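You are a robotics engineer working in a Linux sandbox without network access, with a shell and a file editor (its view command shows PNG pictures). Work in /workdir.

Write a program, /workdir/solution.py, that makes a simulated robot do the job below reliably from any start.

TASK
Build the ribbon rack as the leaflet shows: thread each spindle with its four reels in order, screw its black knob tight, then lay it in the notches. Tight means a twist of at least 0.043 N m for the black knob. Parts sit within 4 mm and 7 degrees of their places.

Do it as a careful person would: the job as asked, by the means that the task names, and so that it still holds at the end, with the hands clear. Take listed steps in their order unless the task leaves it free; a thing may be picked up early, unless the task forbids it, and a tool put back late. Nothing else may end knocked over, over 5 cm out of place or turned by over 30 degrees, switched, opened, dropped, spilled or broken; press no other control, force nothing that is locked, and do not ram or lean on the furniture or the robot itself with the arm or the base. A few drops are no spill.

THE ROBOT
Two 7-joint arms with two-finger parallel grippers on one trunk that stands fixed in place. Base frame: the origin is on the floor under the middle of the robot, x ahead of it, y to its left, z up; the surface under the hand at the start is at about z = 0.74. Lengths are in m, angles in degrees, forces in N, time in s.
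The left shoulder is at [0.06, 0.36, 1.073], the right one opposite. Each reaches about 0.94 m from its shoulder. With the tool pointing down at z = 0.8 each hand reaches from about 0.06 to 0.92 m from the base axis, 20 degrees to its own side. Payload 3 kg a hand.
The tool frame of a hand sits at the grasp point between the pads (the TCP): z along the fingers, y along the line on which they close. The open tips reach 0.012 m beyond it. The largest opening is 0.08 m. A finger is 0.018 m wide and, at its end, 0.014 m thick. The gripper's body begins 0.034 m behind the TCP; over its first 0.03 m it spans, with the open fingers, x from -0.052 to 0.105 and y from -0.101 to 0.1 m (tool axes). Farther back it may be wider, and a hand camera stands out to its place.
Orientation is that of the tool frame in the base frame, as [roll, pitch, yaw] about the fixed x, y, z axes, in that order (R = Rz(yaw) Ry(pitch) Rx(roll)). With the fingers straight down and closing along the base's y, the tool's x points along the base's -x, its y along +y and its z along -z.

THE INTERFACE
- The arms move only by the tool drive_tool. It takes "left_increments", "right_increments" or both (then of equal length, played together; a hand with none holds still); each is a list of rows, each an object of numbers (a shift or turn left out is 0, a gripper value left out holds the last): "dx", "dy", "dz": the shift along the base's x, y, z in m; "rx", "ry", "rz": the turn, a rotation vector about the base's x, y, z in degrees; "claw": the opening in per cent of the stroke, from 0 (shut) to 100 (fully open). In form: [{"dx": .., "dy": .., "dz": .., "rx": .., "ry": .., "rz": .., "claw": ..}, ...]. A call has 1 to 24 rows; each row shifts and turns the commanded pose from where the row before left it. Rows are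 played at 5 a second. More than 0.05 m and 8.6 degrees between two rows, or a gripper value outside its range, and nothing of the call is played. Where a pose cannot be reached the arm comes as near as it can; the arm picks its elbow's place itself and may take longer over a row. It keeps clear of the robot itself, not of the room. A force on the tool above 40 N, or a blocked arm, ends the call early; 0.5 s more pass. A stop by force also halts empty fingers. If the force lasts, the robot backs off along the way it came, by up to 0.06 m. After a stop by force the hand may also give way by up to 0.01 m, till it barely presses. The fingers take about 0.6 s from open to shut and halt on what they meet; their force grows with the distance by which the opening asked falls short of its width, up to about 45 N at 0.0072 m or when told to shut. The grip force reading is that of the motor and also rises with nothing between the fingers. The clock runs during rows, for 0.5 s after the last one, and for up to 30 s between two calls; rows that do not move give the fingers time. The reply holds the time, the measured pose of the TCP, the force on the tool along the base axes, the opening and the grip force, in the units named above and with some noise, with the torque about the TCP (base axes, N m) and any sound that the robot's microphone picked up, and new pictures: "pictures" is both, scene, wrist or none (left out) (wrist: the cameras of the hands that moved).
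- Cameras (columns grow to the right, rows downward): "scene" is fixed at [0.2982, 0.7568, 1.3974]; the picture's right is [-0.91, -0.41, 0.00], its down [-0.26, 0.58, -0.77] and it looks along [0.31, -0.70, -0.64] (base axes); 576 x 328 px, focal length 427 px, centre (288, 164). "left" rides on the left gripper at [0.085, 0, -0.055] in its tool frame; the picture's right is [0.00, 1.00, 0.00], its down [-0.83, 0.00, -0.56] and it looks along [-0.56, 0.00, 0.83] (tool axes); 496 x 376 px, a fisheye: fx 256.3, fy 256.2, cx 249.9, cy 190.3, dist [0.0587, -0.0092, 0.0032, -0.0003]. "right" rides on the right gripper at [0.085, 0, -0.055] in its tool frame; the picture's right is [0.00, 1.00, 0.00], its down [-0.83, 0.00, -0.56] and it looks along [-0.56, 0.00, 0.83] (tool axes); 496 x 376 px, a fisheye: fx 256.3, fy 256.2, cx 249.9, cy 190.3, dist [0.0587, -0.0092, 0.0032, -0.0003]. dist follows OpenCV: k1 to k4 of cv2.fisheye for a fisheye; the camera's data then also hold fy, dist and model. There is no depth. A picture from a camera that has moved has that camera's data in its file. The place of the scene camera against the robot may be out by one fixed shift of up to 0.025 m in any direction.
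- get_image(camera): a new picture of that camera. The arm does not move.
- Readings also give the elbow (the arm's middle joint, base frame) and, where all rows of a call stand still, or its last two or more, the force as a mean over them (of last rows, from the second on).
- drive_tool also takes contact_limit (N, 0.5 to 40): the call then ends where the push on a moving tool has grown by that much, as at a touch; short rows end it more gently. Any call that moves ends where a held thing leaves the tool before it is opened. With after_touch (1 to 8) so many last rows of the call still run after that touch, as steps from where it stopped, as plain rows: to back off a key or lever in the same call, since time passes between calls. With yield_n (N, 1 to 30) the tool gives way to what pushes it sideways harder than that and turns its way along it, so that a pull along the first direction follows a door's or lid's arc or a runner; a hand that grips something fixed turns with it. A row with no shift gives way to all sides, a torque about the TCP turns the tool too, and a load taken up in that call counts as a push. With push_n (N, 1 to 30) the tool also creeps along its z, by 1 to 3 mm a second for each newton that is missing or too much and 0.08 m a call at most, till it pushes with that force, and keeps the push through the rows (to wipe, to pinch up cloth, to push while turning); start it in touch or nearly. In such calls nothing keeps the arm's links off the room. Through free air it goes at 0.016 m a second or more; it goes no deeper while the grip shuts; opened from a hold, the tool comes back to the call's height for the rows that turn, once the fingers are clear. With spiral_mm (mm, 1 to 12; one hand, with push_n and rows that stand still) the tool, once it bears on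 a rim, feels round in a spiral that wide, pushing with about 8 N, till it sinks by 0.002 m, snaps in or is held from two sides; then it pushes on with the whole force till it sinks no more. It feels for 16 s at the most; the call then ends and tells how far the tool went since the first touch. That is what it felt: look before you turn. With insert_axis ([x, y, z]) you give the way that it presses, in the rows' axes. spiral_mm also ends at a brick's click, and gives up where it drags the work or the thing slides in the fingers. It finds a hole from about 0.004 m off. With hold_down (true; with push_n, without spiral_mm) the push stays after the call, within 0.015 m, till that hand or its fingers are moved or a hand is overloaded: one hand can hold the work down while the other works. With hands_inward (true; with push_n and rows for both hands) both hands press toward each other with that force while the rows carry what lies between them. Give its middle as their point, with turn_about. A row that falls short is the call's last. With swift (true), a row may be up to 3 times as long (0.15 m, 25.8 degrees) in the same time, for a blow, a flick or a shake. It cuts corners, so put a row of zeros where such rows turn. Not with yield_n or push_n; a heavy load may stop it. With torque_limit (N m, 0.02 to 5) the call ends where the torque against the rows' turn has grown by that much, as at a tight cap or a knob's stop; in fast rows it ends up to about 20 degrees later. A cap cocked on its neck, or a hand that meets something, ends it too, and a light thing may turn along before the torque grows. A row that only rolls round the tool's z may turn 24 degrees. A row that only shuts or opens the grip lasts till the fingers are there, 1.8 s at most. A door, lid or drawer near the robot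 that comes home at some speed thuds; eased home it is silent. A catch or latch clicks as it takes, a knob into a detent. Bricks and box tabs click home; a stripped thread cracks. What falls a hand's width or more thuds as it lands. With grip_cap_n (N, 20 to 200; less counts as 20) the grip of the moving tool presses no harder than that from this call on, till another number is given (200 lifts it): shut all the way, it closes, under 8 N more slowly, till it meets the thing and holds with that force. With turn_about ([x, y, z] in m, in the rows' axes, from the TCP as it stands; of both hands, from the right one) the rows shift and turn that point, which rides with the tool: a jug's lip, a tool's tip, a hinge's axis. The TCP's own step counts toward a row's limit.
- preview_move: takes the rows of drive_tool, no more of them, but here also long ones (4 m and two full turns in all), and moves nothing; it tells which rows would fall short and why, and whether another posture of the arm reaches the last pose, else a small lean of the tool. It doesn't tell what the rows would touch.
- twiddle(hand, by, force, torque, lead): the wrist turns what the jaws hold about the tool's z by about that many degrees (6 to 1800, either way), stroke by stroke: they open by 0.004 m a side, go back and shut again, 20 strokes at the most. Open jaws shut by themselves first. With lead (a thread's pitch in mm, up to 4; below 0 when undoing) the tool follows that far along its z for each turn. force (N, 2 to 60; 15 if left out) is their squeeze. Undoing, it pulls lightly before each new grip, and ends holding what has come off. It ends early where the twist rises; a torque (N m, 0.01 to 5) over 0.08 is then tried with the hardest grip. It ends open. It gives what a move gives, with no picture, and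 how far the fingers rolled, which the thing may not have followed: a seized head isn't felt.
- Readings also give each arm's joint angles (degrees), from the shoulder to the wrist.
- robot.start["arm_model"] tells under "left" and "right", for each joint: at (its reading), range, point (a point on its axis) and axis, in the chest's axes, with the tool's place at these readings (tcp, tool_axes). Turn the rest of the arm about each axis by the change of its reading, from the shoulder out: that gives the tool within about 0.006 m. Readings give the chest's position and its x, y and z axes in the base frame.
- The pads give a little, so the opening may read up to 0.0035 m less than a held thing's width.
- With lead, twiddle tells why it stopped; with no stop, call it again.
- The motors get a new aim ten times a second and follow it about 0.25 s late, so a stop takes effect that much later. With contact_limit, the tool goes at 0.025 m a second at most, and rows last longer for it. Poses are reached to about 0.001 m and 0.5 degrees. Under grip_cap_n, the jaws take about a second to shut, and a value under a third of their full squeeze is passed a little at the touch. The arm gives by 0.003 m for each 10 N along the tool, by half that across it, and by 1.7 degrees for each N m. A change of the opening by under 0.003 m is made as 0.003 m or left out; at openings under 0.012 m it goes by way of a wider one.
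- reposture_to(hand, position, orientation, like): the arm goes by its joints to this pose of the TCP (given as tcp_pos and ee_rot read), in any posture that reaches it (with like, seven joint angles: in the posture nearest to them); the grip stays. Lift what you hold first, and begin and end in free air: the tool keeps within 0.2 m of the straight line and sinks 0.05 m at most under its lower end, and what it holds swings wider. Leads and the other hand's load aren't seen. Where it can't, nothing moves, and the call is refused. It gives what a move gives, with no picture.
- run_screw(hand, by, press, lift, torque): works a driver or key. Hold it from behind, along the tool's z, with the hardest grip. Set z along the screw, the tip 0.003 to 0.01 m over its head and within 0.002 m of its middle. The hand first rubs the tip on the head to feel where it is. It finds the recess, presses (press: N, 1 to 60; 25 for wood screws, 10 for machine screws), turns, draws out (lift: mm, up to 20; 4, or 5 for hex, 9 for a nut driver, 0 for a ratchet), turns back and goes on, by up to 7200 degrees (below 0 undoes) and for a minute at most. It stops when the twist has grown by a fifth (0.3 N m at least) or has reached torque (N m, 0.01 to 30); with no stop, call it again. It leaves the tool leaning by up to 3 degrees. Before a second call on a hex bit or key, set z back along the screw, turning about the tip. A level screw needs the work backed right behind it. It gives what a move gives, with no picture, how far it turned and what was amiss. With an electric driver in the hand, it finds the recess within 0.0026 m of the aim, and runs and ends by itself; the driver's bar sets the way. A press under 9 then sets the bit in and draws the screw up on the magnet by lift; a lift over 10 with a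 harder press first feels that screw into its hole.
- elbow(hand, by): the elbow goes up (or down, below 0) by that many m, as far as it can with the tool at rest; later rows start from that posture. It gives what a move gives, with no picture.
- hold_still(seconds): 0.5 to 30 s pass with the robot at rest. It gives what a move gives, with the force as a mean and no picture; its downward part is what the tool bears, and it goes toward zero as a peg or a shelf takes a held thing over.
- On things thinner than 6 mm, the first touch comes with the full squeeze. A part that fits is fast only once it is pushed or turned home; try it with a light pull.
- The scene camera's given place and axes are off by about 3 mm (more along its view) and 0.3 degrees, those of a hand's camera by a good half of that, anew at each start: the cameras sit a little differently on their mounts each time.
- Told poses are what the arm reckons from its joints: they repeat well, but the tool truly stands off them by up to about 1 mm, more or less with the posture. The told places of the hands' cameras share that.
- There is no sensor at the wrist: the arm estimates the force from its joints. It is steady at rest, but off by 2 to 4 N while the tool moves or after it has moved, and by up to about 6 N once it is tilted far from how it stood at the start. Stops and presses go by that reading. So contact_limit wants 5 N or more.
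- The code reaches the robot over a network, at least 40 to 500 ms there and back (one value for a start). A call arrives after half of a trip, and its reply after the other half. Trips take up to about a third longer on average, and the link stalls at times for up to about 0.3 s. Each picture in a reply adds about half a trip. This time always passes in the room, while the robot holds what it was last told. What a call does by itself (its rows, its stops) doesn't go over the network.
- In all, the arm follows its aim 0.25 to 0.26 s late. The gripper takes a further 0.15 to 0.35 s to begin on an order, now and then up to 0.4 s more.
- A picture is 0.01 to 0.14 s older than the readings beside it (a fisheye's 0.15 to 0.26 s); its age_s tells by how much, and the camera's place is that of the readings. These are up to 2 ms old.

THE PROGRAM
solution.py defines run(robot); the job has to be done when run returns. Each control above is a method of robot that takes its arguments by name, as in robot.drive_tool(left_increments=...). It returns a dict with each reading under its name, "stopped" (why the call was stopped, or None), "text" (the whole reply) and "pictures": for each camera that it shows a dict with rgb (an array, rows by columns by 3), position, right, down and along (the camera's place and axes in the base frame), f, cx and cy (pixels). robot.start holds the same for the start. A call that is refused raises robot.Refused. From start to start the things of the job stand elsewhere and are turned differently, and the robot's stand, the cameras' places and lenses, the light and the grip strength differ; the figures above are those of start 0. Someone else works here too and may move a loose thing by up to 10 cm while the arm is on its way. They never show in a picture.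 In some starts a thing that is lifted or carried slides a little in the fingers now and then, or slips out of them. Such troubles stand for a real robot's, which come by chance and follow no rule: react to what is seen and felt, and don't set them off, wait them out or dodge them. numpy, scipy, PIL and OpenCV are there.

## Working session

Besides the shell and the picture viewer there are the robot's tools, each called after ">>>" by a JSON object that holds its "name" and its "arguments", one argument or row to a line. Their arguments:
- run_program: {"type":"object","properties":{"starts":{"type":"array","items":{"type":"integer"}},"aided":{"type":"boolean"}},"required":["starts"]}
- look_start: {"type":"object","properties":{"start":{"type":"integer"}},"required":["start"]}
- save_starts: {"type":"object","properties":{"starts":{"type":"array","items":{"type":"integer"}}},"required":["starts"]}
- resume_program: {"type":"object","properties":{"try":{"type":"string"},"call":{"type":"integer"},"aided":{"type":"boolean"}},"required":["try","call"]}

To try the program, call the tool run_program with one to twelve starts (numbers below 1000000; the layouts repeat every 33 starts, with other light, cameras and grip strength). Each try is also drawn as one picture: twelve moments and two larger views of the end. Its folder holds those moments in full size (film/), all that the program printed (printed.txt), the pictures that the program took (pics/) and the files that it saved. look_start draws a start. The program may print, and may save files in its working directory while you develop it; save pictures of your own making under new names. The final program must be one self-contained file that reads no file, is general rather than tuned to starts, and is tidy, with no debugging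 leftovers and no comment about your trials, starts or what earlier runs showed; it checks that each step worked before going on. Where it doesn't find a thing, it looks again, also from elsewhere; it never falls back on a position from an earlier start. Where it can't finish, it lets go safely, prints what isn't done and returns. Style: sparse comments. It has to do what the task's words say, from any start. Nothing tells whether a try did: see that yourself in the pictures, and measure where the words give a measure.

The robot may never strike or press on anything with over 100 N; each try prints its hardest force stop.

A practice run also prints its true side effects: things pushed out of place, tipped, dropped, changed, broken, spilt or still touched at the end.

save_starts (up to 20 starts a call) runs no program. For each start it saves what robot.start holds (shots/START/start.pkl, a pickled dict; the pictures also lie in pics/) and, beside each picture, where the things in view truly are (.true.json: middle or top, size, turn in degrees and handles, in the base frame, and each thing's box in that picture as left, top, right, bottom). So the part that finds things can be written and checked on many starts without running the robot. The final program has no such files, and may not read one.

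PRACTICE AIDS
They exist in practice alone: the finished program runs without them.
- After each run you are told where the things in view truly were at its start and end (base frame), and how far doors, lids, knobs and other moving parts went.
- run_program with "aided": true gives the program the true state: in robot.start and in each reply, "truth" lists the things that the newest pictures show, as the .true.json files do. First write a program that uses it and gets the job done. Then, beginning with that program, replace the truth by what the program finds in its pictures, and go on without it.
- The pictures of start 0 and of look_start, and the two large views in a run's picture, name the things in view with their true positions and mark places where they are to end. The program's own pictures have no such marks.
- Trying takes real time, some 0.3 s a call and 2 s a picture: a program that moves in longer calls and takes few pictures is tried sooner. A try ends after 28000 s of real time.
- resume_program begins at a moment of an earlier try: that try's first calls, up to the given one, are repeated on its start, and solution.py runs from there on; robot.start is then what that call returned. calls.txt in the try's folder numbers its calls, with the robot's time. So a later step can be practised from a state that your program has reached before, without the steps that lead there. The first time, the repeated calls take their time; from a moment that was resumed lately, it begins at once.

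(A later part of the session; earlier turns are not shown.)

View /workdir/v/a.png

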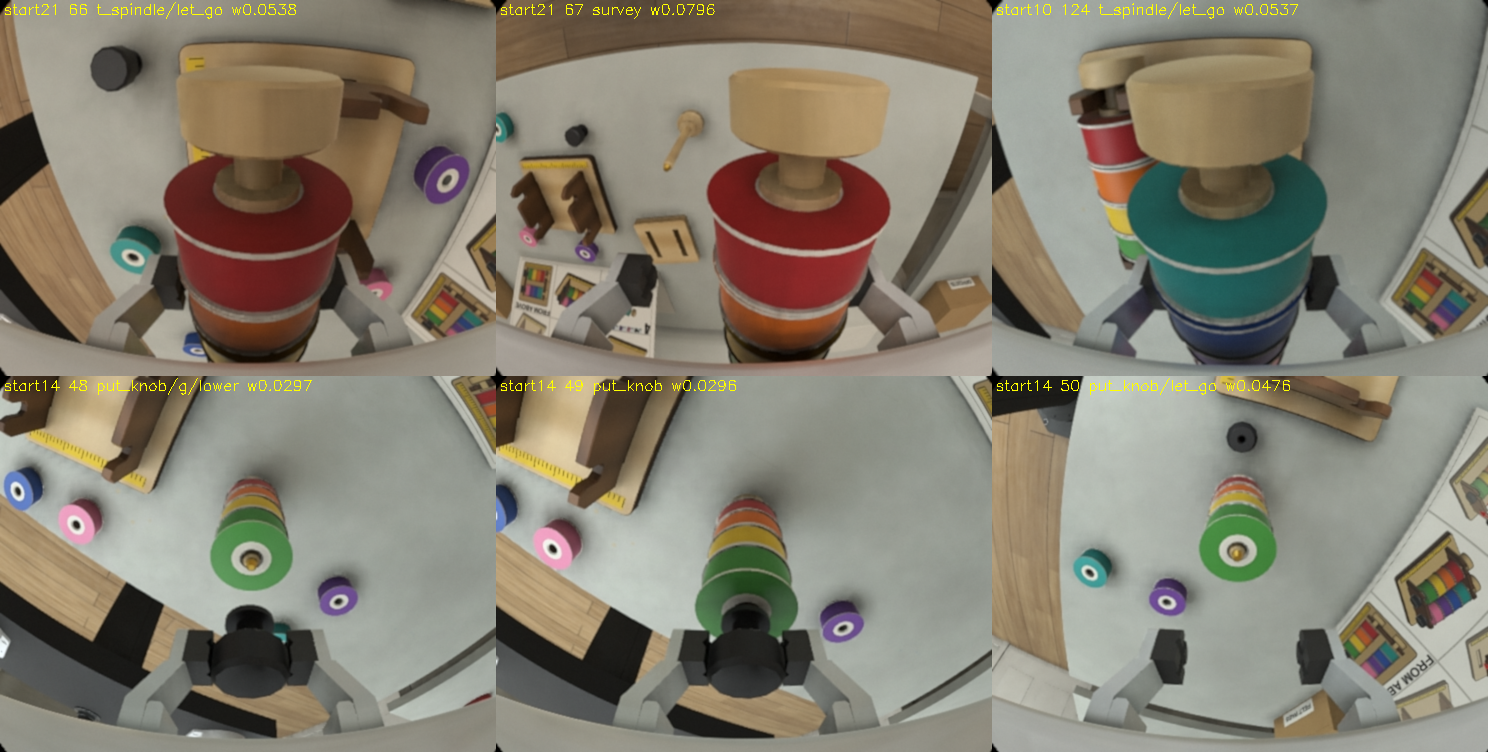

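```bash
cd /workdir; wc -l src/*.py; ls runs | tail -30
```

```text
  122 src/a_geometry.py
   65 src/b_parts.py
  180 src/c_vision.py
   92 src/d_search.py
  159 src/e_arm.py
  152 src/f_plan.py
  298 src/g_handling.py
  256 src/h_job.py
 1324 total
017_start9
018_start0
019_start1
020_start1
021_start10
021_start11
021_start12
021_start13
021_start2
021_start28
021_start31
021_start4
021_start5
021_start6
021_start7
021_start8
022_start31
023_start31
024_start10
024_start14
024_start15
024_start16
024_start17
024_start18
024_start19
024_start20
024_start21
024_start22
024_start24
024_start7
```

```bash
cd /workdir; cat src/a_geometry.py src/b_parts.py src/e_arm.py src/f_plan.py
```

```text
"""Builds the ribbon rack: two cheeks in the base, two threaded spindles in the notches."""
import collections
import contextlib
import copy
import itertools

import cv2
import numpy as np
from scipy.optimize import least_squares
from scipy.spatial import ConvexHull, cKDTree
from scipy.spatial.transform import Rotation

TABLE = 0.74
X, Y, UP = np.eye(3)
FLAT = np.array([1., 1., 0.])
norm = np.linalg.norm


# ---------------------------------------------------------------- geometry

def rot(vector):
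    return Rotation.from_rotvec(vector, degrees=True).as_matrix()


def rotvec(R):
    return Rotation.from_matrix(R).as_rotvec(degrees=True)


def unit(v):
    return v / np.maximum(norm(v, axis=-1, keepdims=True), 1e-12)


def heading(angle):
    a = np.radians(angle)
    return np.stack([np.cos(a), np.sin(a), 0 * a], -1)


def bearing(v):
    return np.degrees(np.arctan2(v[..., 1], v[..., 0]))


def wrap(angle):
    return (angle + 180) % 360 - 180


def pose(p=(0, 0, 0), R=np.eye(3)):
    T = np.eye(4)
    T[:3, :3], T[:3, 3] = R, p
    return T


def inv(T):
    return pose(-T[:3, 3] @ T[:3, :3], T[:3, :3].T)


def apply(T, points):
    return points @ T[:3, :3].T + T[:3, 3]


def raised(T, by):
    return pose(UP * by) @ T


def apart(A, B):
    return norm(A[:3, 3] - B[:3, 3])


def nudge(change):
    return pose(change[:3], rot(change[3:6]))


class Piece:
    """A convex solid of one tint; shapes are lists of pieces. Pieces tinted like the table only hide others."""

    def __init__(self, tint, points):
        hull = ConvexHull(points)
        self.tint = tint
        self.points = hull.points[hull.vertices]
        self.planes = np.unique(hull.equations.round(7), axis=0)
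        self.centre = self.points.mean(0)
        self.radius = norm(self.points - self.centre, axis=1).max()
        a, b = hull.points[hull.simplices], hull.points[np.roll(hull.simplices, 1, 1)]
        cloud = np.linspace(a, b, int(self.radius / .004) + 2).reshape(-1, 3)
        self.cloud = cloud[np.unique(np.rint(cloud / min(.007 + self.radius / 20, .02)), axis=0, return_index=True)[1]]

    def moved(self, T):
        piece, normals = copy.copy(self), self.planes[:, :3] @ T[:3, :3].T
        piece.points, piece.centre, piece.cloud = (apply(T, p) for p in (self.points, self.centre, self.cloud))
        piece.planes = np.c_[normals, self.planes[:, 3] - normals @ T[:3, 3]]
        return piece

    def entry(self, origin, rays):
        """How far each ray runs before it enters the piece."""
        depth = np.full(len(rays), np.inf)
        to = self.centre - origin
        close = to @ to - np.maximum(rays @ to, 0) ** 2 < self.radius ** 2
        if close.any():
            slope = rays[close] @ self.planes[:, :3].T + 1e-12
            t = -(self.planes[:, :3] @ origin + self.planes[:, 3]) / slope
            near, far = np.where(slope < 0, t, -np.inf).max(1), np.where(slope > 0, t, np.inf).min(1)
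            depth[close] = np.where((near < far) & (near > 0), near, np.inf)
        return depth


def turned(tint, *profile):
    """A round piece from (radius, height) pairs in mm."""
    ring = heading(np.arange(0, 360, 12)) * 1.0036
    return Piece(tint, np.vstack([ring * r + UP * z for r, z in profile]) / 1000)


def box(tint, xs, ys, zs):
    return Piece(tint, np.array(list(itertools.product(xs, ys, zs))) / 1000)


def plate(tint, xs, *corners):
    """A flat piece from (y, z) corners in mm."""
    return Piece(tint, np.array([(x, y, z) for x in xs for y, z in corners]) / 1000)


def slab(tint, half_x, half_y, corner, zs):
    arc = heading(np.arange(0, 91, 30))[:, :2] * corner + [half_x - corner, half_y - corner]
    return Piece(tint, np.array([(i * x, j * y, z) for x, y in arc for i in (1, -1) for j in (1, -1) for z in zs]) / 1000)


# ---------------------------------------------------------------- the parts

# log colour against the table top: (brightness, red - green, green - blue) and the spread of each
TINTS = {
    'table': ((-.05, 0, 0), (.3, .055, .06)),
    'white': ((.2, 0, 0), (.3, .07, .07)),
    'black': ((-1.15, .01, -.06), (.3, .09, .1)),
    'wood': ((-.25, .17, .24), (.4, .07, .09)),
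    'brown': ((-1.15, .31, .25), (.4, .08, .1)),
    'red': ((-.85, 1.05, -.08), (.5, .22, .14)),
    'orange': ((-.55, .62, .7), (.5, .13, .17)),
    'yellow': ((-.35, .16, 1.05), (.5, .11, .25)),
    'green': ((-.75, -.56, .62), (.5, .16, .17)),
    'teal': ((-.65, -.95, -.03), (.5, .25, .13)),
    'blue': ((-.65, -.4, -.65), (.5, .15, .17)),
    'purple': ((-.55, .36, -.68), (.5, .12, .15)),
    'pink': ((-.15, .54, -.29), (.45, .13, .11)),
}
TINT_INDEX = {name: i for i, name in enumerate(TINTS)}
TINT_MEAN, TINT_SPREAD = np.array(list(TINTS.values()), np.float32).transpose(1, 0, 2)

# from the leaflet, head to knob: the front spindle (ruler side), then the back one
ORDER = (('red', 'orange', 'yellow', 'green'), ('teal', 'blue', 'purple', 'pink'))
REELS = ORDER[0] + ORDER[1]

REEL, COLLAR, SHOULDER, TIP, MIDDLE = .024, .029, .129, .134, .079  # a reel's height; heights on a spindle
SLOT, NOTCH, BASE_TOP, TAB, AXLE = .059, .034, .014, .008, .0555  # on the base
SPREAD = 0, .002, .002, .004, 0  # how the reels and the knob sit along a level spindle
LEAFLET_LEAN = .577


def cheek_shape():
    faces = (-4.5, 4.5)
    pieces = [plate('brown', faces, (-60, 8), (60, 8), (60, 46), (-60, 46)),
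              plate('brown', faces, (-34, 0), (34, 0), (35, 8), (-35, 8)),
              plate('brown', faces, (-27.3, 46), (27.3, 46), (27.3, 62), (23.5, 70), (-23.5, 70), (-27.3, 62))]
    for s in (1, -1):
        pieces.append(plate('brown', faces, (40.7 * s, 46), (60 * s, 46), (60 * s, 58), (52 * s, 70), (44.5 * s, 70), (40.7 * s, 62)))
    return pieces


def reel_shape(tint):
    return [turned(tint, (23.5, 1.1), (23.5, 22.9)), *(turned(tint, (24.9, z), (24.9, z + .1)) for z in (0, 23.9)),
            *(turned('table', (25, z), (25, z + 1.1)) for z in (.05, 22.85)), turned('white', (12, -.05), (12, 24.05))]


SHAPES = {
    'base': [slab('wood', 84.1, 81.1, 8, (13.9, 14)), slab('brown', 85, 82, 9, (0, 13)),
             box('brown', (53.5, 64.5), (-36, 36), (13.9, 14.05)), box('brown', (-53.5, -64.5), (-36, 36), (13.9, 14.05)),
             box('yellow', (-76, 76), (-77, -65), (13.9, 14.05))],
    'block': [slab('wood', 50, 55, 6, (0, 15.5))],
    'leaflet': [Piece('table', [(x + z * LEAFLET_LEAN, y, z) for x in (-.005, .01) for y in (-.235, .235) for z in (0, .27)])],
    'cheek': cheek_shape(),
    'spindle': [turned('wood', (16.8, 0), (17.8, 1), (17.8, 13.4)), turned('wood', (11, 26), (11, 29)),
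                turned('wood', (4.9, 13), (4.9, 128.3)), turned('yellow', (2.7, 128.3), (2.7, 133.5))],
    'knob': [turned('black', (14.7, 17), (14.7, 29), (12.8, 31)), turned('black', (5.8, 3), (5.8, 17)), turned('black', (11, 0), (11, 3))],
    **{tint: reel_shape(tint) for tint in REELS},
}

# the gripper in its tool frame; the finger is the one on +y, shut
PALM = [box('table', (-24, 24), (-101, 101), (-34, -110)), box('table', (-53, -30), (-20, 20), (-42, -85))]
FINGER = [box('black', (-9.5, 9.5), (0, 14), (-9, 12)), plate('table', (-10, 10), (0, -8), (14, -4), (27, -22), (27, -34), (8, -34))]
CAMERA = pose((.085, 0, -.055), np.array([[0, -.8266, -.5628], [1, 0, 0], [0, -.5628, .8266]]))


# ---------------------------------------------------------------- the arms

class Trouble(Exception):
    pass


DOWN = np.diag([-1., 1., -1.])


def attitude(yaw, lean=(0, 0)):
    """Fingers down, the camera looking toward yaw, the fingers then leant toward (x, y) in degrees."""
    return rot([lean[1], -lean[0], 0]) @ rot(UP * yaw) @ DOWN


def yaw_and_lean(R):
    z = R[:, 2]
    lean = unit(z[:2]) * np.degrees(np.arctan2(norm(z[:2]), -z[2]))
    return bearing((attitude(0, lean).T @ R)[:, 0] * [1, -1, 1]), lean


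def row(shift=(0, 0, 0), turn=(0, 0, 0)):
    return dict(zip(('dx', 'dy', 'dz', 'rx', 'ry', 'rz'), map(float, [*shift, *turn])))


def claw(width):
    return {'claw': float(np.clip(width / .0008, 0, 100))}


class Arm:
    def __init__(self, robot, readings, name):
        self.robot, self.readings, self.name = robot, readings, name
        self.side = 1 if name == 'left' else -1
        self.shoulder = readings['chest position'] + readings['arm_model'][name]['point'][0] @ np.array(readings['chest axes'])
        self.home = pose((.52, .66 * self.side, 1.), attitude(0))
        self.camera = Camera()
        self.load = self.grasp = self.grip = None  # the thing held, its pose in the tool's frame and the grip on it

    def read(self, key):
        return np.array(self.readings[f'{self.name}_{key}'])

    @property
    def told(self):
        return pose(self.read('tcp_pos'), Rotation.from_euler('xyz', self.read('ee_rot'), degrees=True).as_matrix())

    @property
    def tool(self):
        return pose(self.camera.offset) @ self.told

    @property
    def width(self):
        return float(self.read('gripper_width'))

    def links(self, poses):
        """With the elbow up: the wrist's middle from the shoulder, the forearm's axis and the way from wrist to flange."""
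        z = poses[..., :3, 2]
        flange = poses[..., :3, 3] - .207 * z - self.shoulder
        forearm = unit(flange * FLAT)
        for _ in range(3):
            out = unit(forearm - z * (forearm * z).sum(-1, keepdims=True))
            wrist = flange - .088 * out
            span = norm(wrist, axis=-1)
            dip = np.arccos(np.clip((span ** 2 + .0476) / (.7856 * span), -1, 1)) + .2116 - np.arcsin(wrist[..., 2] / span)
            forearm = unit(wrist * FLAT) * np.cos(dip)[..., None] - UP * np.sin(dip)[..., None]
        return wrist, forearm, out

    def posture(self, poses):
        """How far the arm is stretched, and the wrist's three angles, the last from mid range."""
        x, z = poses[..., :3, 0], poses[..., :3, 2]
        wrist, forearm, out = self.links(poses)
        twist = np.arccos(np.clip((unit(np.cross(forearm, z)) * unit(np.cross(UP, wrist))).sum(-1), -1, 1))
        bend = np.arccos(np.clip((forearm * z).sum(-1), -1, 1))
        roll = np.arctan2((np.cross(out, x) * z).sum(-1), -(out * x).sum(-1))
        return norm(wrist, axis=-1), np.degrees(twist), np.degrees(bend), wrap(np.degrees(roll) * self.side + 45)

    def strain(self, poses):
        """How awkward each pose is; infinite where it is out of reach."""
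        stretch, twist, bend, roll = self.posture(poses)
        cost = np.maximum(stretch - .69, 0) * 60 + (twist / 60) ** 2 * 15 / (bend + 1) + (roll / 150) ** 6 + abs(roll) * .001
        return np.where((stretch < .716) & (twist < 95) & (bend > 6 + twist / 5) & (abs(roll) < 152), cost, np.inf)

    def between(self, start, goal, step=.04):
        """Poses on the straight way to a goal, turning the way that keeps the wrist in its range."""
        ends = []
        for T in (start, goal):
            yaw, lean = yaw_and_lean(T[:3, :3])
            near = bearing(T[:3, 3] - self.shoulder) + (self.posture(T)[3] - 45) * self.side
            ends.append(np.r_[T[:3, 3], near + wrap(yaw - near), lean])
        change = ends[1] - ends[0]
        count = int(max(norm(change[:3]) / step, (abs(change[3]) + norm(change[4:])) / 8)) + 1
        return [pose(s[:3], attitude(s[3], s[4:])) for s in np.linspace(*ends, count + 1)[1:]]

    def drive(self, rows, **options):
        for i in range(0, len(rows), 24):
            try:
                reply = self.robot.drive_tool(**{f'{self.name}_increments': rows[i:i + 24]}, **options)
            except self.robot.Refused as refusal:
                raise Trouble(f'a move was refused: {refusal}')
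            self.readings.update(reply)
            if self.load:
                self.load.T = self.tool @ self.grasp
                if self.width < self.grip.girth - .004 or 'left the tool' in (reply['stopped'] or ''):
                    thing, self.load = self.load, None
                    thing.lost = True
                    raise Trouble(f'the {thing.name} slipped out')
            if reply['stopped']:
                return reply['stopped']

    def rows(self, goals, step=.04):
        rows, now = [], self.tool
        for goal in goals:
            for T in self.between(now, goal, step):
                rows.append(row(T[:3, 3] - now[:3, 3], rotvec(T[:3, :3] @ now[:3, :3].T)))
                now = T
            rows.append(row())
        return rows

    def miss(self, goal):
        """The distance from a pose, a degree counting as a millimetre."""
        return max(norm(goal[:3, 3] - self.tool[:3, 3]), norm(rotvec(goal[:3, :3] @ self.tool[:3, :3].T)) / 1000)

    def move(self, *goals, within=.004, step=.04, width=None):
        for _ in range(4):
            rows = self.rows(goals, step)
            rows[-1].update(claw(width) if width else {})
            stopped = self.drive(rows)
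            if stopped:
                raise Trouble(f'the {self.name} arm stopped: {stopped}')
            goals = goals[-1:]
            if self.miss(goals[0]) < within:
                return
        if self.miss(goals[0]) > max(within, .0015):
            raise Trouble(f'the {self.name} arm fell short')

    def straighten(self, where):
        """If the elbow has drifted aside, goes to a pose in free air and brings it back up there."""
        joints = self.read('joint angles')
        if abs(joints[2]) > 28:
            self.move(where, within=.05)
            like = [-bearing(self.links(self.tool)[0]) * self.side, 25, 0, joints[3], 0, joints[5], self.posture(self.tool)[3] - 45]
            with contextlib.suppress(self.robot.Refused):
                self.readings.update(self.robot.reposture_to(
                    hand=self.name, position=self.read('tcp_pos').tolist(), orientation=self.read('ee_rot').tolist(), like=list(map(float, like))))

    def feel(self, goal, force=8):
        """Goes slowly toward a pose until it touches; gives the way that was left."""
        self.drive(self.rows([goal], .01), contact_limit=force)
        return norm(goal[:3, 3] - self.tool[:3, 3])

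    def jaws(self, *widths):
        if self.drive([claw(width) for width in widths]):
            self.drive([claw(widths[-1])])

    def look(self):
        self.drive([row()])
        reply = self.robot.get_image(camera=self.name)
        self.readings.update(reply)
        return View(self.camera, reply['pictures'][self.name], self.told, self.width, [self.load.body] if self.load else [])


# ---------------------------------------------------------------- things and grips

# boxes round the hand by their corners, for y > 0; the first two ride with the finger
HAND = np.array([[(-10.5, 0, -5), (10.5, 15, 12)], [(-10.5, 0, -34), (10.5, 27, -5)], [(-24, 0, -50), (24, 102, -34)],
                 [(-33, 0, -110), (33, 102, -50)], [(-54, 0, -110), (0, 21, -42)], [(30, 0, -110), (113, 18, -44)],
                 [(-55, 0, -260), (55, 55, -110)]]) / 1000
ROUND = np.array([pose(R=rot(UP * a)) for a in range(0, 360, 10)])
ANGLES = (0, 10, -10, 20, -20, 30, 38, 45, 52, -35, -45, -55)


def hand_boxes(width):
    boxes = HAND.copy()
    boxes[:2, :, 1] += width / 2
    return boxes


def fill(boxes, count):
    """Points through the boxes and their mirror images."""
    steps = np.array(list(itertools.product(np.linspace(0, 1, count), repeat=3)))
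    points = (boxes[:, :1] + (boxes[:, 1:] - boxes[:, :1]) * steps).reshape(-1, 3)
    return np.vstack([points, points * [1, -1, 1]])


def distance(boxes, T, points):
    """From the boxes at a pose, and their mirror images, to the nearest of the points."""
    local = apply(inv(T), points)[:, None]
    local[..., 1] = abs(local[..., 1])
    return (np.maximum(np.maximum(boxes[:, 0] - local, local - boxes[:, 1]), 0) ** 2).sum(-1).min(initial=1) ** .5


class Grip:
    """A tool pose in a part's frame, the part's width there and how much the grip is disliked."""

    def __init__(self, girth, T, cost=0):
        self.girth, self.T, self.cost = girth, T, cost
        self.opening = min(girth * 1.1 + .016, .08)

    def turned(self, turn):
        return Grip(self.girth, turn @ self.T, self.cost)


def grip_at(girth, height, angle, shift=0, back=0, turn=0):
    """A grip near a part's axis, the fingers swung by angle from the top about their closing line."""
    T = pose(R=rot(UP * turn)) @ pose((shift, 0, height), rot(Y * angle) @ DOWN) @ pose(-UP * back)
    return Grip(girth, T, 20 * abs(shift) + 200 * back)


BY_KNOB = grip_at(.029, SHOULDER + .023, 0)
BY_REELS = [Grip(.049, grip_at(0, COLLAR + 2 * REEL - down, 90 + a, shift).T @ pose(R=rot(UP * turn)), turn / 400 + abs(a) / 3)
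            for a, shift in ((0, -.004), (15, .002), (-15, .002)) for turn, down in ((0, .004), (180, 0))]
BY_EDGES = [Grip(.062, pose((.0085, y, .039), rot(Y * -90) @ rot(UP * a)), 1) for y in (.048, -.048) for a in (90, -90)]


class Thing:
    def __init__(self, kind, T):
        self.kind, self.T = kind, T
        self.name = kind + ' reel' * (kind in REELS)
        self.core, self.parts, self.lost = SHAPES[kind], {}, False  # parts: the things mounted on it, with their seats
        self.turns, self.tilts, grips = ROUND, [0], []  # the poses that look alike, and the ways it can rest
        if kind == 'cheek':
            self.turns, self.tilts = ROUND[::18], [0, 90]
            grips = [grip_at(.009, .058, a, s, turn=90) for a in ANGLES for s in (0, .016, -.016, .05, -.05)] + BY_EDGES
        elif kind == 'spindle':
            self.tilts = [0, 96.3]
            grips = [grip_at(.01, .11, a) for a in ANGLES] + [grip_at(.01, .06, a, back=.008) for a in (55, -55)]
        elif kind == 'knob':
            self.tilts = [0, 90, 180]
            grips = [grip_at(.029, .022, a, back=b) for a in (*ANGLES, 135, -135) for b in (0, .005, .01)]
        elif kind in REELS:
            self.turns, self.tilts = np.vstack([ROUND, pose(UP * REEL, rot(Y * 180)) @ ROUND]), [0, 90]
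            grips = [grip_at(.049, .016, a, back=b) for a in ANGLES for b in (0, .004, .009)]
        self.grips = [grip for grip in grips if distance(HAND[2:], grip.T, self.points) > .004]

    @property
    def pieces(self):
        pieces, level = list(self.core), self.kind == 'spindle' and abs(self.T[2, 2]) < .5
        for (part, seat), slide in zip(self.parts.items(), SPREAD):
            pieces += [p.moved(raised(seat, slide * level)) for p in part.pieces]
        return pieces

    @property
    def body(self):
        return self.pieces, self.T

    @property
    def points(self):
        return np.vstack([p.cloud for p in self.pieces if p.tint != 'white' and (p.tint != 'table' or p is self.core[0])])

    @property
    def cloud(self):
        return apply(self.T, self.points)

    @property
    def upright(self):
        return (self.T @ self.turns)[:, 2, 2].max() > .99

    @property
    def plain(self):
        """Whether it looks the same from all sides."""
        return abs(self.T[2, 2]) > .99 and self.kind not in ('base', 'block', 'cheek')

    def resting(self, tilt):
        T = pose(R=rot(Y * tilt))
        corners = apply(T, np.vstack([p.points for p in self.pieces]))
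        return pose(UP * (TABLE - corners[:, 2].min()) - (corners.min(0) + corners.max(0)) * FLAT / 2) @ T


def room(arm, poses, width, points, load=None):
    """The gap between the hand, with its wrist and its load, and the points, at each pose; none if it meets the table."""
    boxes = hand_boxes(width)
    if load:
        cloud = apply(arm.grasp, load.points)
        boxes = np.vstack([boxes, [[cloud.min(0) * [1, 0, 1], np.maximum(cloud.max(0), cloud.min(0) * [1, -1, 1])]]])
    lowest = (poses[:, 2, :3] @ fill(boxes, 2).T).min(1) + poses[:, 2, 3]
    gaps = np.where(lowest > TABLE + .0005, 1., 0.)
    wrist, forearm, _ = arm.links(poses)
    for k in np.flatnonzero(gaps):
        near = points[norm(points - poses[k, :3, 3], axis=1) < .2 + .25 * norm(poses[k, :2, 2])]
        limb = arm.shoulder + wrist[k] - forearm[k] * np.array([0, .08, .16])[:, None]
        gaps[k] = min(distance(boxes, poses[k], near), norm(near[:, None] - limb, axis=-1).min(initial=1) - .075)
    return gaps


def cheapest(arm, poses, width, points, bound=np.inf):
    """The cost and index of the best pose for the hand to come down to."""
    lean = np.degrees(np.arccos(np.clip(-poses[:, 2, 2], -1, 1)))
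    costs = np.where(lean < 57, arm.strain(poses) + (lean / 25) ** 2 + lean / 40 + (poses[:, 2, 1] / .07) ** 2, np.inf)
    best = bound, None
    for k in np.argsort(costs):
        if costs[k] >= best[0]:
            break
        way = np.array([raised(poses[k], h) for h in ((0, .025, .05, .08) if lean[k] > 5 else (0,))])
        gap = room(arm, way, width, points).min()
        if gap > .004:
            best = min(best, (costs[k] + (max(.025 - gap, 0) / .01) ** 2, k), key=lambda b: b[0])
    return best if best[1] is not None else (np.inf, None)


def meeting(giver, held, taker, grip):
    """The cost and the giver's tool pose for holding a thing out so that the taker can get a grip on it."""
    relative = inv(held.T) @ grip.T
    if not -.5 < relative[2, 2] < .7:
        return np.inf, None
    boxes, points = hand_boxes(grip.opening), fill(hand_boxes(held.opening), 6)
    gap = min(distance(boxes, relative @ pose(-UP * back), points) for back in (0, .03))
    up, across = -unit(UP + relative[:3, 2]), unit(relative[:3, 2] - UP)
    level = pose(R=np.array([across, np.cross(up, across), up])) @ pose(-relative[:3, 3])
    poses = np.array([pose((x, .04, .965), rot(UP * (90 * giver.side + a))) @ level for x in (.62, .68) for a in range(-30, 31, 15)])
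    costs = giver.strain(poses) + taker.strain(poses @ relative) + (max(.025 - gap, 0) / .01) ** 2 + 10 * abs(poses[:, 2, 1])
    return costs.min() if gap > .004 else np.inf, poses[costs.argmin()]
```

```bash
cd /workdir; cat src/g_handling.py
```

```text
# ---------------------------------------------------------------- finding, lifting and putting down

# hand poses for looking over the table, for the left arm: x, y, z, yaw, forward lean
SURVEY = ((.55, .42, 1.02, 0, 0), (.72, .40, 1., 0, 0), (.70, .12, 1., 0, 0), (.66, -.06, .96, -80, 0),
          (.62, .04, .97, -170, 22), (.56, -.04, .96, 50, 0), (.55, .14, 1.02, 0, 0))
FOUND = .5


class Handling:
    def __init__(self, robot):
        readings = dict(robot.start)
        self.arms = [Arm(robot, readings, name) for name in ('left', 'right')]
        self.things, self.surveys = [], 0

    def all(self, *kinds):
        return [t for t in self.things if t.kind in kinds]

    def other(self, arm):
        return self.arms[arm is self.arms[0]]

    def holder(self, thing):
        return next((arm for arm in self.arms if arm.load is thing), None)

    def obstacles(self, *but):
        return np.vstack([np.empty((0, 3))] + [t.cloud for t in self.things if t not in but and not self.holder(t)])

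    def around(self, thing, but=None):
        others = [t for t in self.things if t not in (thing, but) and t.kind != 'leaflet' and not t.lost and not self.holder(t)]
        return [t.body for t in others if apart(t.T, thing.T) < .3]

    def travel(self, arm, goal, width=None):
        """Up, across as low as is safe, and down."""
        if not self.other(arm).load and goal is not arm.home:
            self.park(self.other(arm))
        start, points = arm.tool, self.obstacles()
        for z in max(start[2, 3], goal[2, 3]) + np.arange(0, .2, .012):
            first, last = raised(start, z - start[2, 3]), raised(goal, z - goal[2, 3])
            way = np.array([first] + arm.between(first, last, .02))
            if room(arm, way, max(arm.width, width or 0), points, arm.load).min() > .018:
                break
        arm.straighten(raised(first, .03))
        arm.move(*[first] * int(apart(first, arm.tool) > .003), last, width=width)
        if apart(last, goal) > .001:
            arm.move(goal)

    def park(self, arm):
        if arm.miss(arm.home) > .02:
            self.travel(arm, arm.home)

    def see(self, thing, views, enough=FOUND):
        """Corrects a resting thing's pose from pictures; tells whether it was there."""
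        slack = .006, .006, 0, 0, 0, 0 if thing.plain else 4
        T, quality, _ = fit(*thing.body, views, slack, others=self.around(thing))
        if quality > enough:
            thing.T = T
        return quality > enough

    def expect(self, thing, view):
        before = thing.T
        if not self.see(thing, [view], .42) or apart(thing.T, before) > .008:
            thing.lost = True
            raise Trouble(f'the {thing.name} is not where it was')

    def survey(self):
        """Pictures of the whole table, from other places each time; a hand with a load looks alone."""
        views, aside = [], heading(130 * self.surveys) * .025 * bool(self.surveys)
        self.surveys += 1
        for arm in [arm for arm in self.arms if arm.load] or self.arms:
            hang = apply(arm.grasp, arm.load.points)[:, 2].max() if arm.load else 0
            for x, y, z, yaw, lean in SURVEY:
                goal = pose(aside + (x, y * arm.side, max(z, .93 + hang)), attitude(yaw * arm.side, (lean, 0)))
                self.travel(arm, goal, None if arm.load else .08)
                views.append(arm.look())
        return views

    def search(self, thing, views, votes, tilts, askew=True):
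        """Looks for a lost thing where the votes suggest it: flat on the table, or else on something or askew."""
        last, best, core = thing.T, (FOUND, None), thing.core[0]
        alike = [apply(t.T, p.centre) for t in self.things if not t.lost for p in t.pieces if p.points.shape == core.points.shape and p.tint == core.tint]
        starts = [last] * askew
        for tilt in tilts:
            thing.T = thing.resting(tilt)
            starts += [T for _, T in votes.peaks(*thing.body, np.arange(0, 1 if thing.plain else 360, 6))]
        for heights, give, handicap in (((0,), 0, 0), ((0, .012, .024), 1, .08)):
            for T, height in itertools.product(starts, heights):
                thing.T = raised(T, height)
                slack = .006, .006, .005 * give, 6 * give, 6 * give, 0 if thing.plain else 4
                T, quality, _ = fit(*thing.body, views, slack, others=self.around(thing))
                if quality - handicap > best[0] and all(norm(apply(T, core.centre) - p) > .015 for p in alike):
                    best = quality - handicap, T
            if best[0] > .66 or not askew:
                break
        thing.lost = best[1] is None
        thing.T = last if thing.lost else best[1]
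        if not thing.plain and len(thing.turns) > 2:
            thing.T = thing.T @ pose(R=rot(UP * bearing(thing.T[2, :3])))

    def plan(self, thing, goal, target=None, without=None, grips=None):
        """The cheapest (cost, arm, grip) that takes a thing from where it is to a goal pose on a target."""
        best, here, there = (np.inf, None, None), self.obstacles(thing, without), self.obstacles(thing, without, target)
        for grip, arm in itertools.product(grips or thing.grips, self.arms):
            options, cost = thing.turns @ grip.T, grip.cost + .3 * (arm.miss(arm.home) < .02)
            if goal is not None:
                cost += cheapest(arm, goal @ options, grip.opening, there, best[0] - cost)[0]
            if cost < best[0]:
                first, k = cheapest(arm, thing.T @ options, grip.opening, here, best[0] - cost)
                if k is not None:
                    best = cost + first, arm, grip.turned(thing.turns[k])
        return best

    def plan_pass(self, giver, held, thing, goal, target):
        """The cheapest (cost, giver's tool pose, taker's grip) for passing a thing to the hand that can take it to a goal."""
        best, taker, there = (np.inf, None, None), self.other(giver), self.obstacles(thing, target)
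        for grip in thing.grips:
            last = grip.cost + cheapest(taker, goal @ thing.turns @ grip.T, grip.opening, there, best[0])[0]
            for option in map(grip.turned, thing.turns if last < best[0] else []):
                cost, T = meeting(giver, held, taker, option)
                if cost + last < best[0]:
                    best = cost + last, T, option
        return best

    def plan_relay(self, thing, goal, target):
        """The cheapest (cost, arm, grip) for lifting a thing that is then passed to the other hand."""
        best, here = (np.inf, None, None), self.obstacles(thing)
        for grip, arm in itertools.product(thing.grips, self.arms):
            for turns in [thing.turns] if len(thing.turns) > 2 else thing.turns[:, None]:
                cost, k = cheapest(arm, thing.T @ turns @ grip.T, grip.opening, here, best[0] - grip.cost)
                if k is not None:
                    cost += grip.cost + self.plan_pass(arm, grip.turned(turns[k]), thing, goal, target)[0]
                    best = min(best, (cost, arm, grip.turned(turns[k])), key=lambda b: b[0])
        return best

    def reach(self, arm, goal, target):
        """Of the load's poses that look like a goal, the one that the hand reaches best, if any."""
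        goals = goal @ arm.load.turns
        k = cheapest(arm, goals @ inv(arm.grasp), arm.grip.opening, self.obstacles(target))[1]
        return None if k is None else goals[k]

    def close_on(self, arm, thing, grip):
        tool = thing.T @ grip.T
        if arm.feel(tool, 10) > .004:
            raise Trouble(f'the fingers met something beside the {thing.name}')
        arm.move(tool, within=.0006)
        arm.jaws(grip.girth + .004, 0)
        if abs(arm.width - grip.girth) > .003:
            arm.jaws(grip.opening)
            raise Trouble(f'the {thing.name} is not between the fingers')

    def pick(self, arm, thing, grip):
        rise = max(thing.cloud[:, 2].max() + .032 - (thing.T @ grip.T)[2, 3], .035)
        self.travel(arm, raised(thing.T @ grip.T, rise), grip.opening)
        self.expect(thing, arm.look())
        self.close_on(arm, thing, grip)
        self.see(thing, [arm.look()])
        arm.load, arm.grasp, arm.grip = thing, inv(arm.tool) @ thing.T, grip

    def check_grasp(self, arm, view):
        """Measures how the load now sits in the fingers."""
        thing, best, view.held = arm.load, (.33, None), []
        for drop, slide in itertools.product((0, .005, .01, .016), (0, -.003, .003) if thing.parts else (0,)):
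            T = raised(thing.T, -drop) @ pose(UP * slide)
            T, quality, _ = fit(thing.pieces, T, [view], (.003, .0005, .004, .3, 2, .5), view.tool, self.around(thing))
            if quality > best[0] + .03:
                best = quality, T
            if best[0] > .8:
                break
        if best[1] is None:
            raise Trouble(f'the {thing.name} has moved in the fingers')
        arm.grasp, thing.T = inv(view.tool) @ best[1], best[1]
        view.held = [thing.body]

    def hand_over(self, giver, tool, grip):
        thing, taker = giver.load, self.other(giver)
        self.travel(giver, tool)
        self.check_grasp(giver, giver.look())
        ready = thing.T @ grip.T @ pose(-UP * .065)
        self.travel(taker, pose(Y * taker.side * .13) @ ready, grip.opening)
        taker.move(ready)
        view = taker.look()
        T, quality, _ = fit(*thing.body, [view], (.002, .002, .002, 1.5, 1.5, 1.5), thing.T @ grip.T)
        if quality < .4 or giver.width < giver.grip.girth - .004:
            raise Trouble(f'the {thing.name} is not where it was held out')
        thing.T = T
        self.close_on(taker, thing, grip)
        taker.load, taker.grasp, taker.grip = thing, inv(taker.tool) @ thing.T, grip
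        giver.load = None
        giver.jaws(giver.grip.opening)
        back = giver.tool @ pose(-UP * .06)
        giver.move(back, pose(Y * giver.side * .1) @ back)
        self.park(giver)

    def lift(self, thing, goal, target=None, grips=None):
        """Gets a thing into a hand that can take it to a goal; gives that arm, if there is one."""
        for arm in self.arms:
            if arm.load and arm.load is not thing:
                self.shift(arm.load, False)
        arm, long = self.holder(thing), thing.kind == 'cheek' or BY_KNOB in thing.grips
        if not arm:
            _, arm, grip = self.plan(thing, goal, target, grips=grips)
            if not arm and long:
                _, arm, grip = self.plan_relay(thing, goal, target)
            if not arm:
                return None
            self.pick(arm, thing, grip)
        if self.reach(arm, goal, target) is not None:
            return arm
        if long:
            _, tool, grip = self.plan_pass(arm, Grip(arm.grip.girth, inv(arm.grasp)), thing, goal, target)
            if grip:
                self.hand_over(arm, tool, grip)
                return self.other(arm)

    def lower(self, arm, goal, target, clear, beyond=.002):
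        """Carries the load over a goal pose, measures it and the target there, and lowers it from a clear height."""
        thing, frame = arm.load, target or Thing('block', pose())
        seat = inv(frame.T) @ goal
        for aside in (0, .0012, -.0012):
            self.travel(arm, raised(frame.T @ seat, clear + .035) @ inv(arm.grasp))
            view = arm.look()
            self.check_grasp(arm, view)
            if target:
                self.expect(target, view)
            tool = frame.T @ pose(X * aside) @ seat @ inv(arm.grasp)
            arm.move(raised(tool, clear), within=.0004, step=.02)
            arm.feel(raised(tool, -beyond))
            if arm.tool[2, 3] - tool[2, 3] < .003:
                return
            arm.move(raised(tool, clear + .01), step=.02)
        raise Trouble(f'the {thing.name} catches on its way down')

    @staticmethod
    def let_go(arm, thing, opening=None):
        """Opens and draws back; gives a view of what was left."""
        arm.load = None
        arm.jaws(opening or arm.grip.opening)
        back = arm.tool @ pose(-UP * .02)
        arm.move(back, raised(back, max(thing.cloud[:, 2].max() + .045 - back[2, 3], .02)), step=.02)
        return arm.look()

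    def spots(self, thing, shared, away=None):
        """Free places on the table, the best first; shared: both hands reach them."""
        stays = thing.upright and not self.holder(thing)
        grid = np.stack(np.meshgrid(np.arange(.52, .84, .01), np.arange(-.5, .55, .01), 0), -1).reshape(-1, 3)
        grid = np.vstack([grid, thing.T[:3, 3] * FLAT])
        reach = np.array([norm((grid - arm.shoulder) * FLAT, axis=1) for arm in self.arms])
        reach = reach.max(0) if shared else reach.min(0)
        cost = np.where(reach < .775, (np.maximum(.62 - grid[:, 0], 0) / .06) ** 2 + np.maximum(reach - .75, 0) * 20, np.inf)
        for other in self.things:
            if other is not thing:
                cloud = other.cloud
                gap = cKDTree(cloud * FLAT).query(grid)[0]
                wanted = .15 if other is away else .1 if cloud[:, 2].max() > TABLE + .05 else .07 if other.grips else .04
                cost += np.where(gap > .035, (np.maximum(wanted - gap, 0) / .025) ** 2, np.inf)
        cost += norm(grid - thing.T[:3, 3] * FLAT, axis=1)
        cost[-1] -= 1.5 * stays
        found = []
        for k in np.argsort(cost):
            if np.isfinite(cost[k]) and len(found) < 6 and all(norm(grid[k] - spot) > .04 for spot in found):
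                found.append(grid[k])
        return found

    def shift(self, thing, shared, away=None):
        """Stands a thing on a free place, unless it is on one; what is upside down is first laid on its side."""
        spots = self.spots(thing, shared, away)
        goals = [pose(spot + UP * TABLE) for spot in spots]
        if thing.T[2, 2] < -.9 and not thing.upright:
            goals = [pose(spot, rot(UP * yaw)) @ thing.resting(90) for spot in spots for yaw in range(0, 360, 90)]
        for goal in goals:
            if thing.upright and not self.holder(thing) and apart(goal, thing.T) < .004:
                return
            arm = self.lift(thing, goal)
            if arm:
                self.lower(arm, self.reach(arm, goal, None), None, .008)
                view = self.let_go(arm, thing)
                thing.T = goal
                return self.expect(thing, view)
        raise Trouble(f'no way to move the {thing.name} to a free place')

    def fetch(self, thing, goal, target, grips=None):
        """Lifts a thing for a goal, if need be after standing it up, clearing the way or bringing it nearer."""
        for _ in range(5):
            if thing.kind in (*REELS, 'knob') and not thing.upright:
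                self.shift(thing, True)
                continue
            arm = self.lift(thing, goal, target, grips)
            if arm:
                return arm
            near = sorted((t for t in self.all('spindle', 'knob', *REELS) if not t.parts and t not in (thing, target)),
                          key=lambda t: min(apart(t.T, thing.T), apart(t.T, goal)) - .08 * (t.kind == 'spindle'))[:4]
            blocker = next((t for aim in (goal, None) if not self.holder(thing) and not self.plan(thing, aim, target)[1]
                            for t in near if self.plan(thing, aim, target, t)[1]), None)
            if blocker:
                self.shift(blocker, False, thing)
            else:
                self.shift(thing, True)
        raise Trouble(f'no way to lift the {thing.name}')
```

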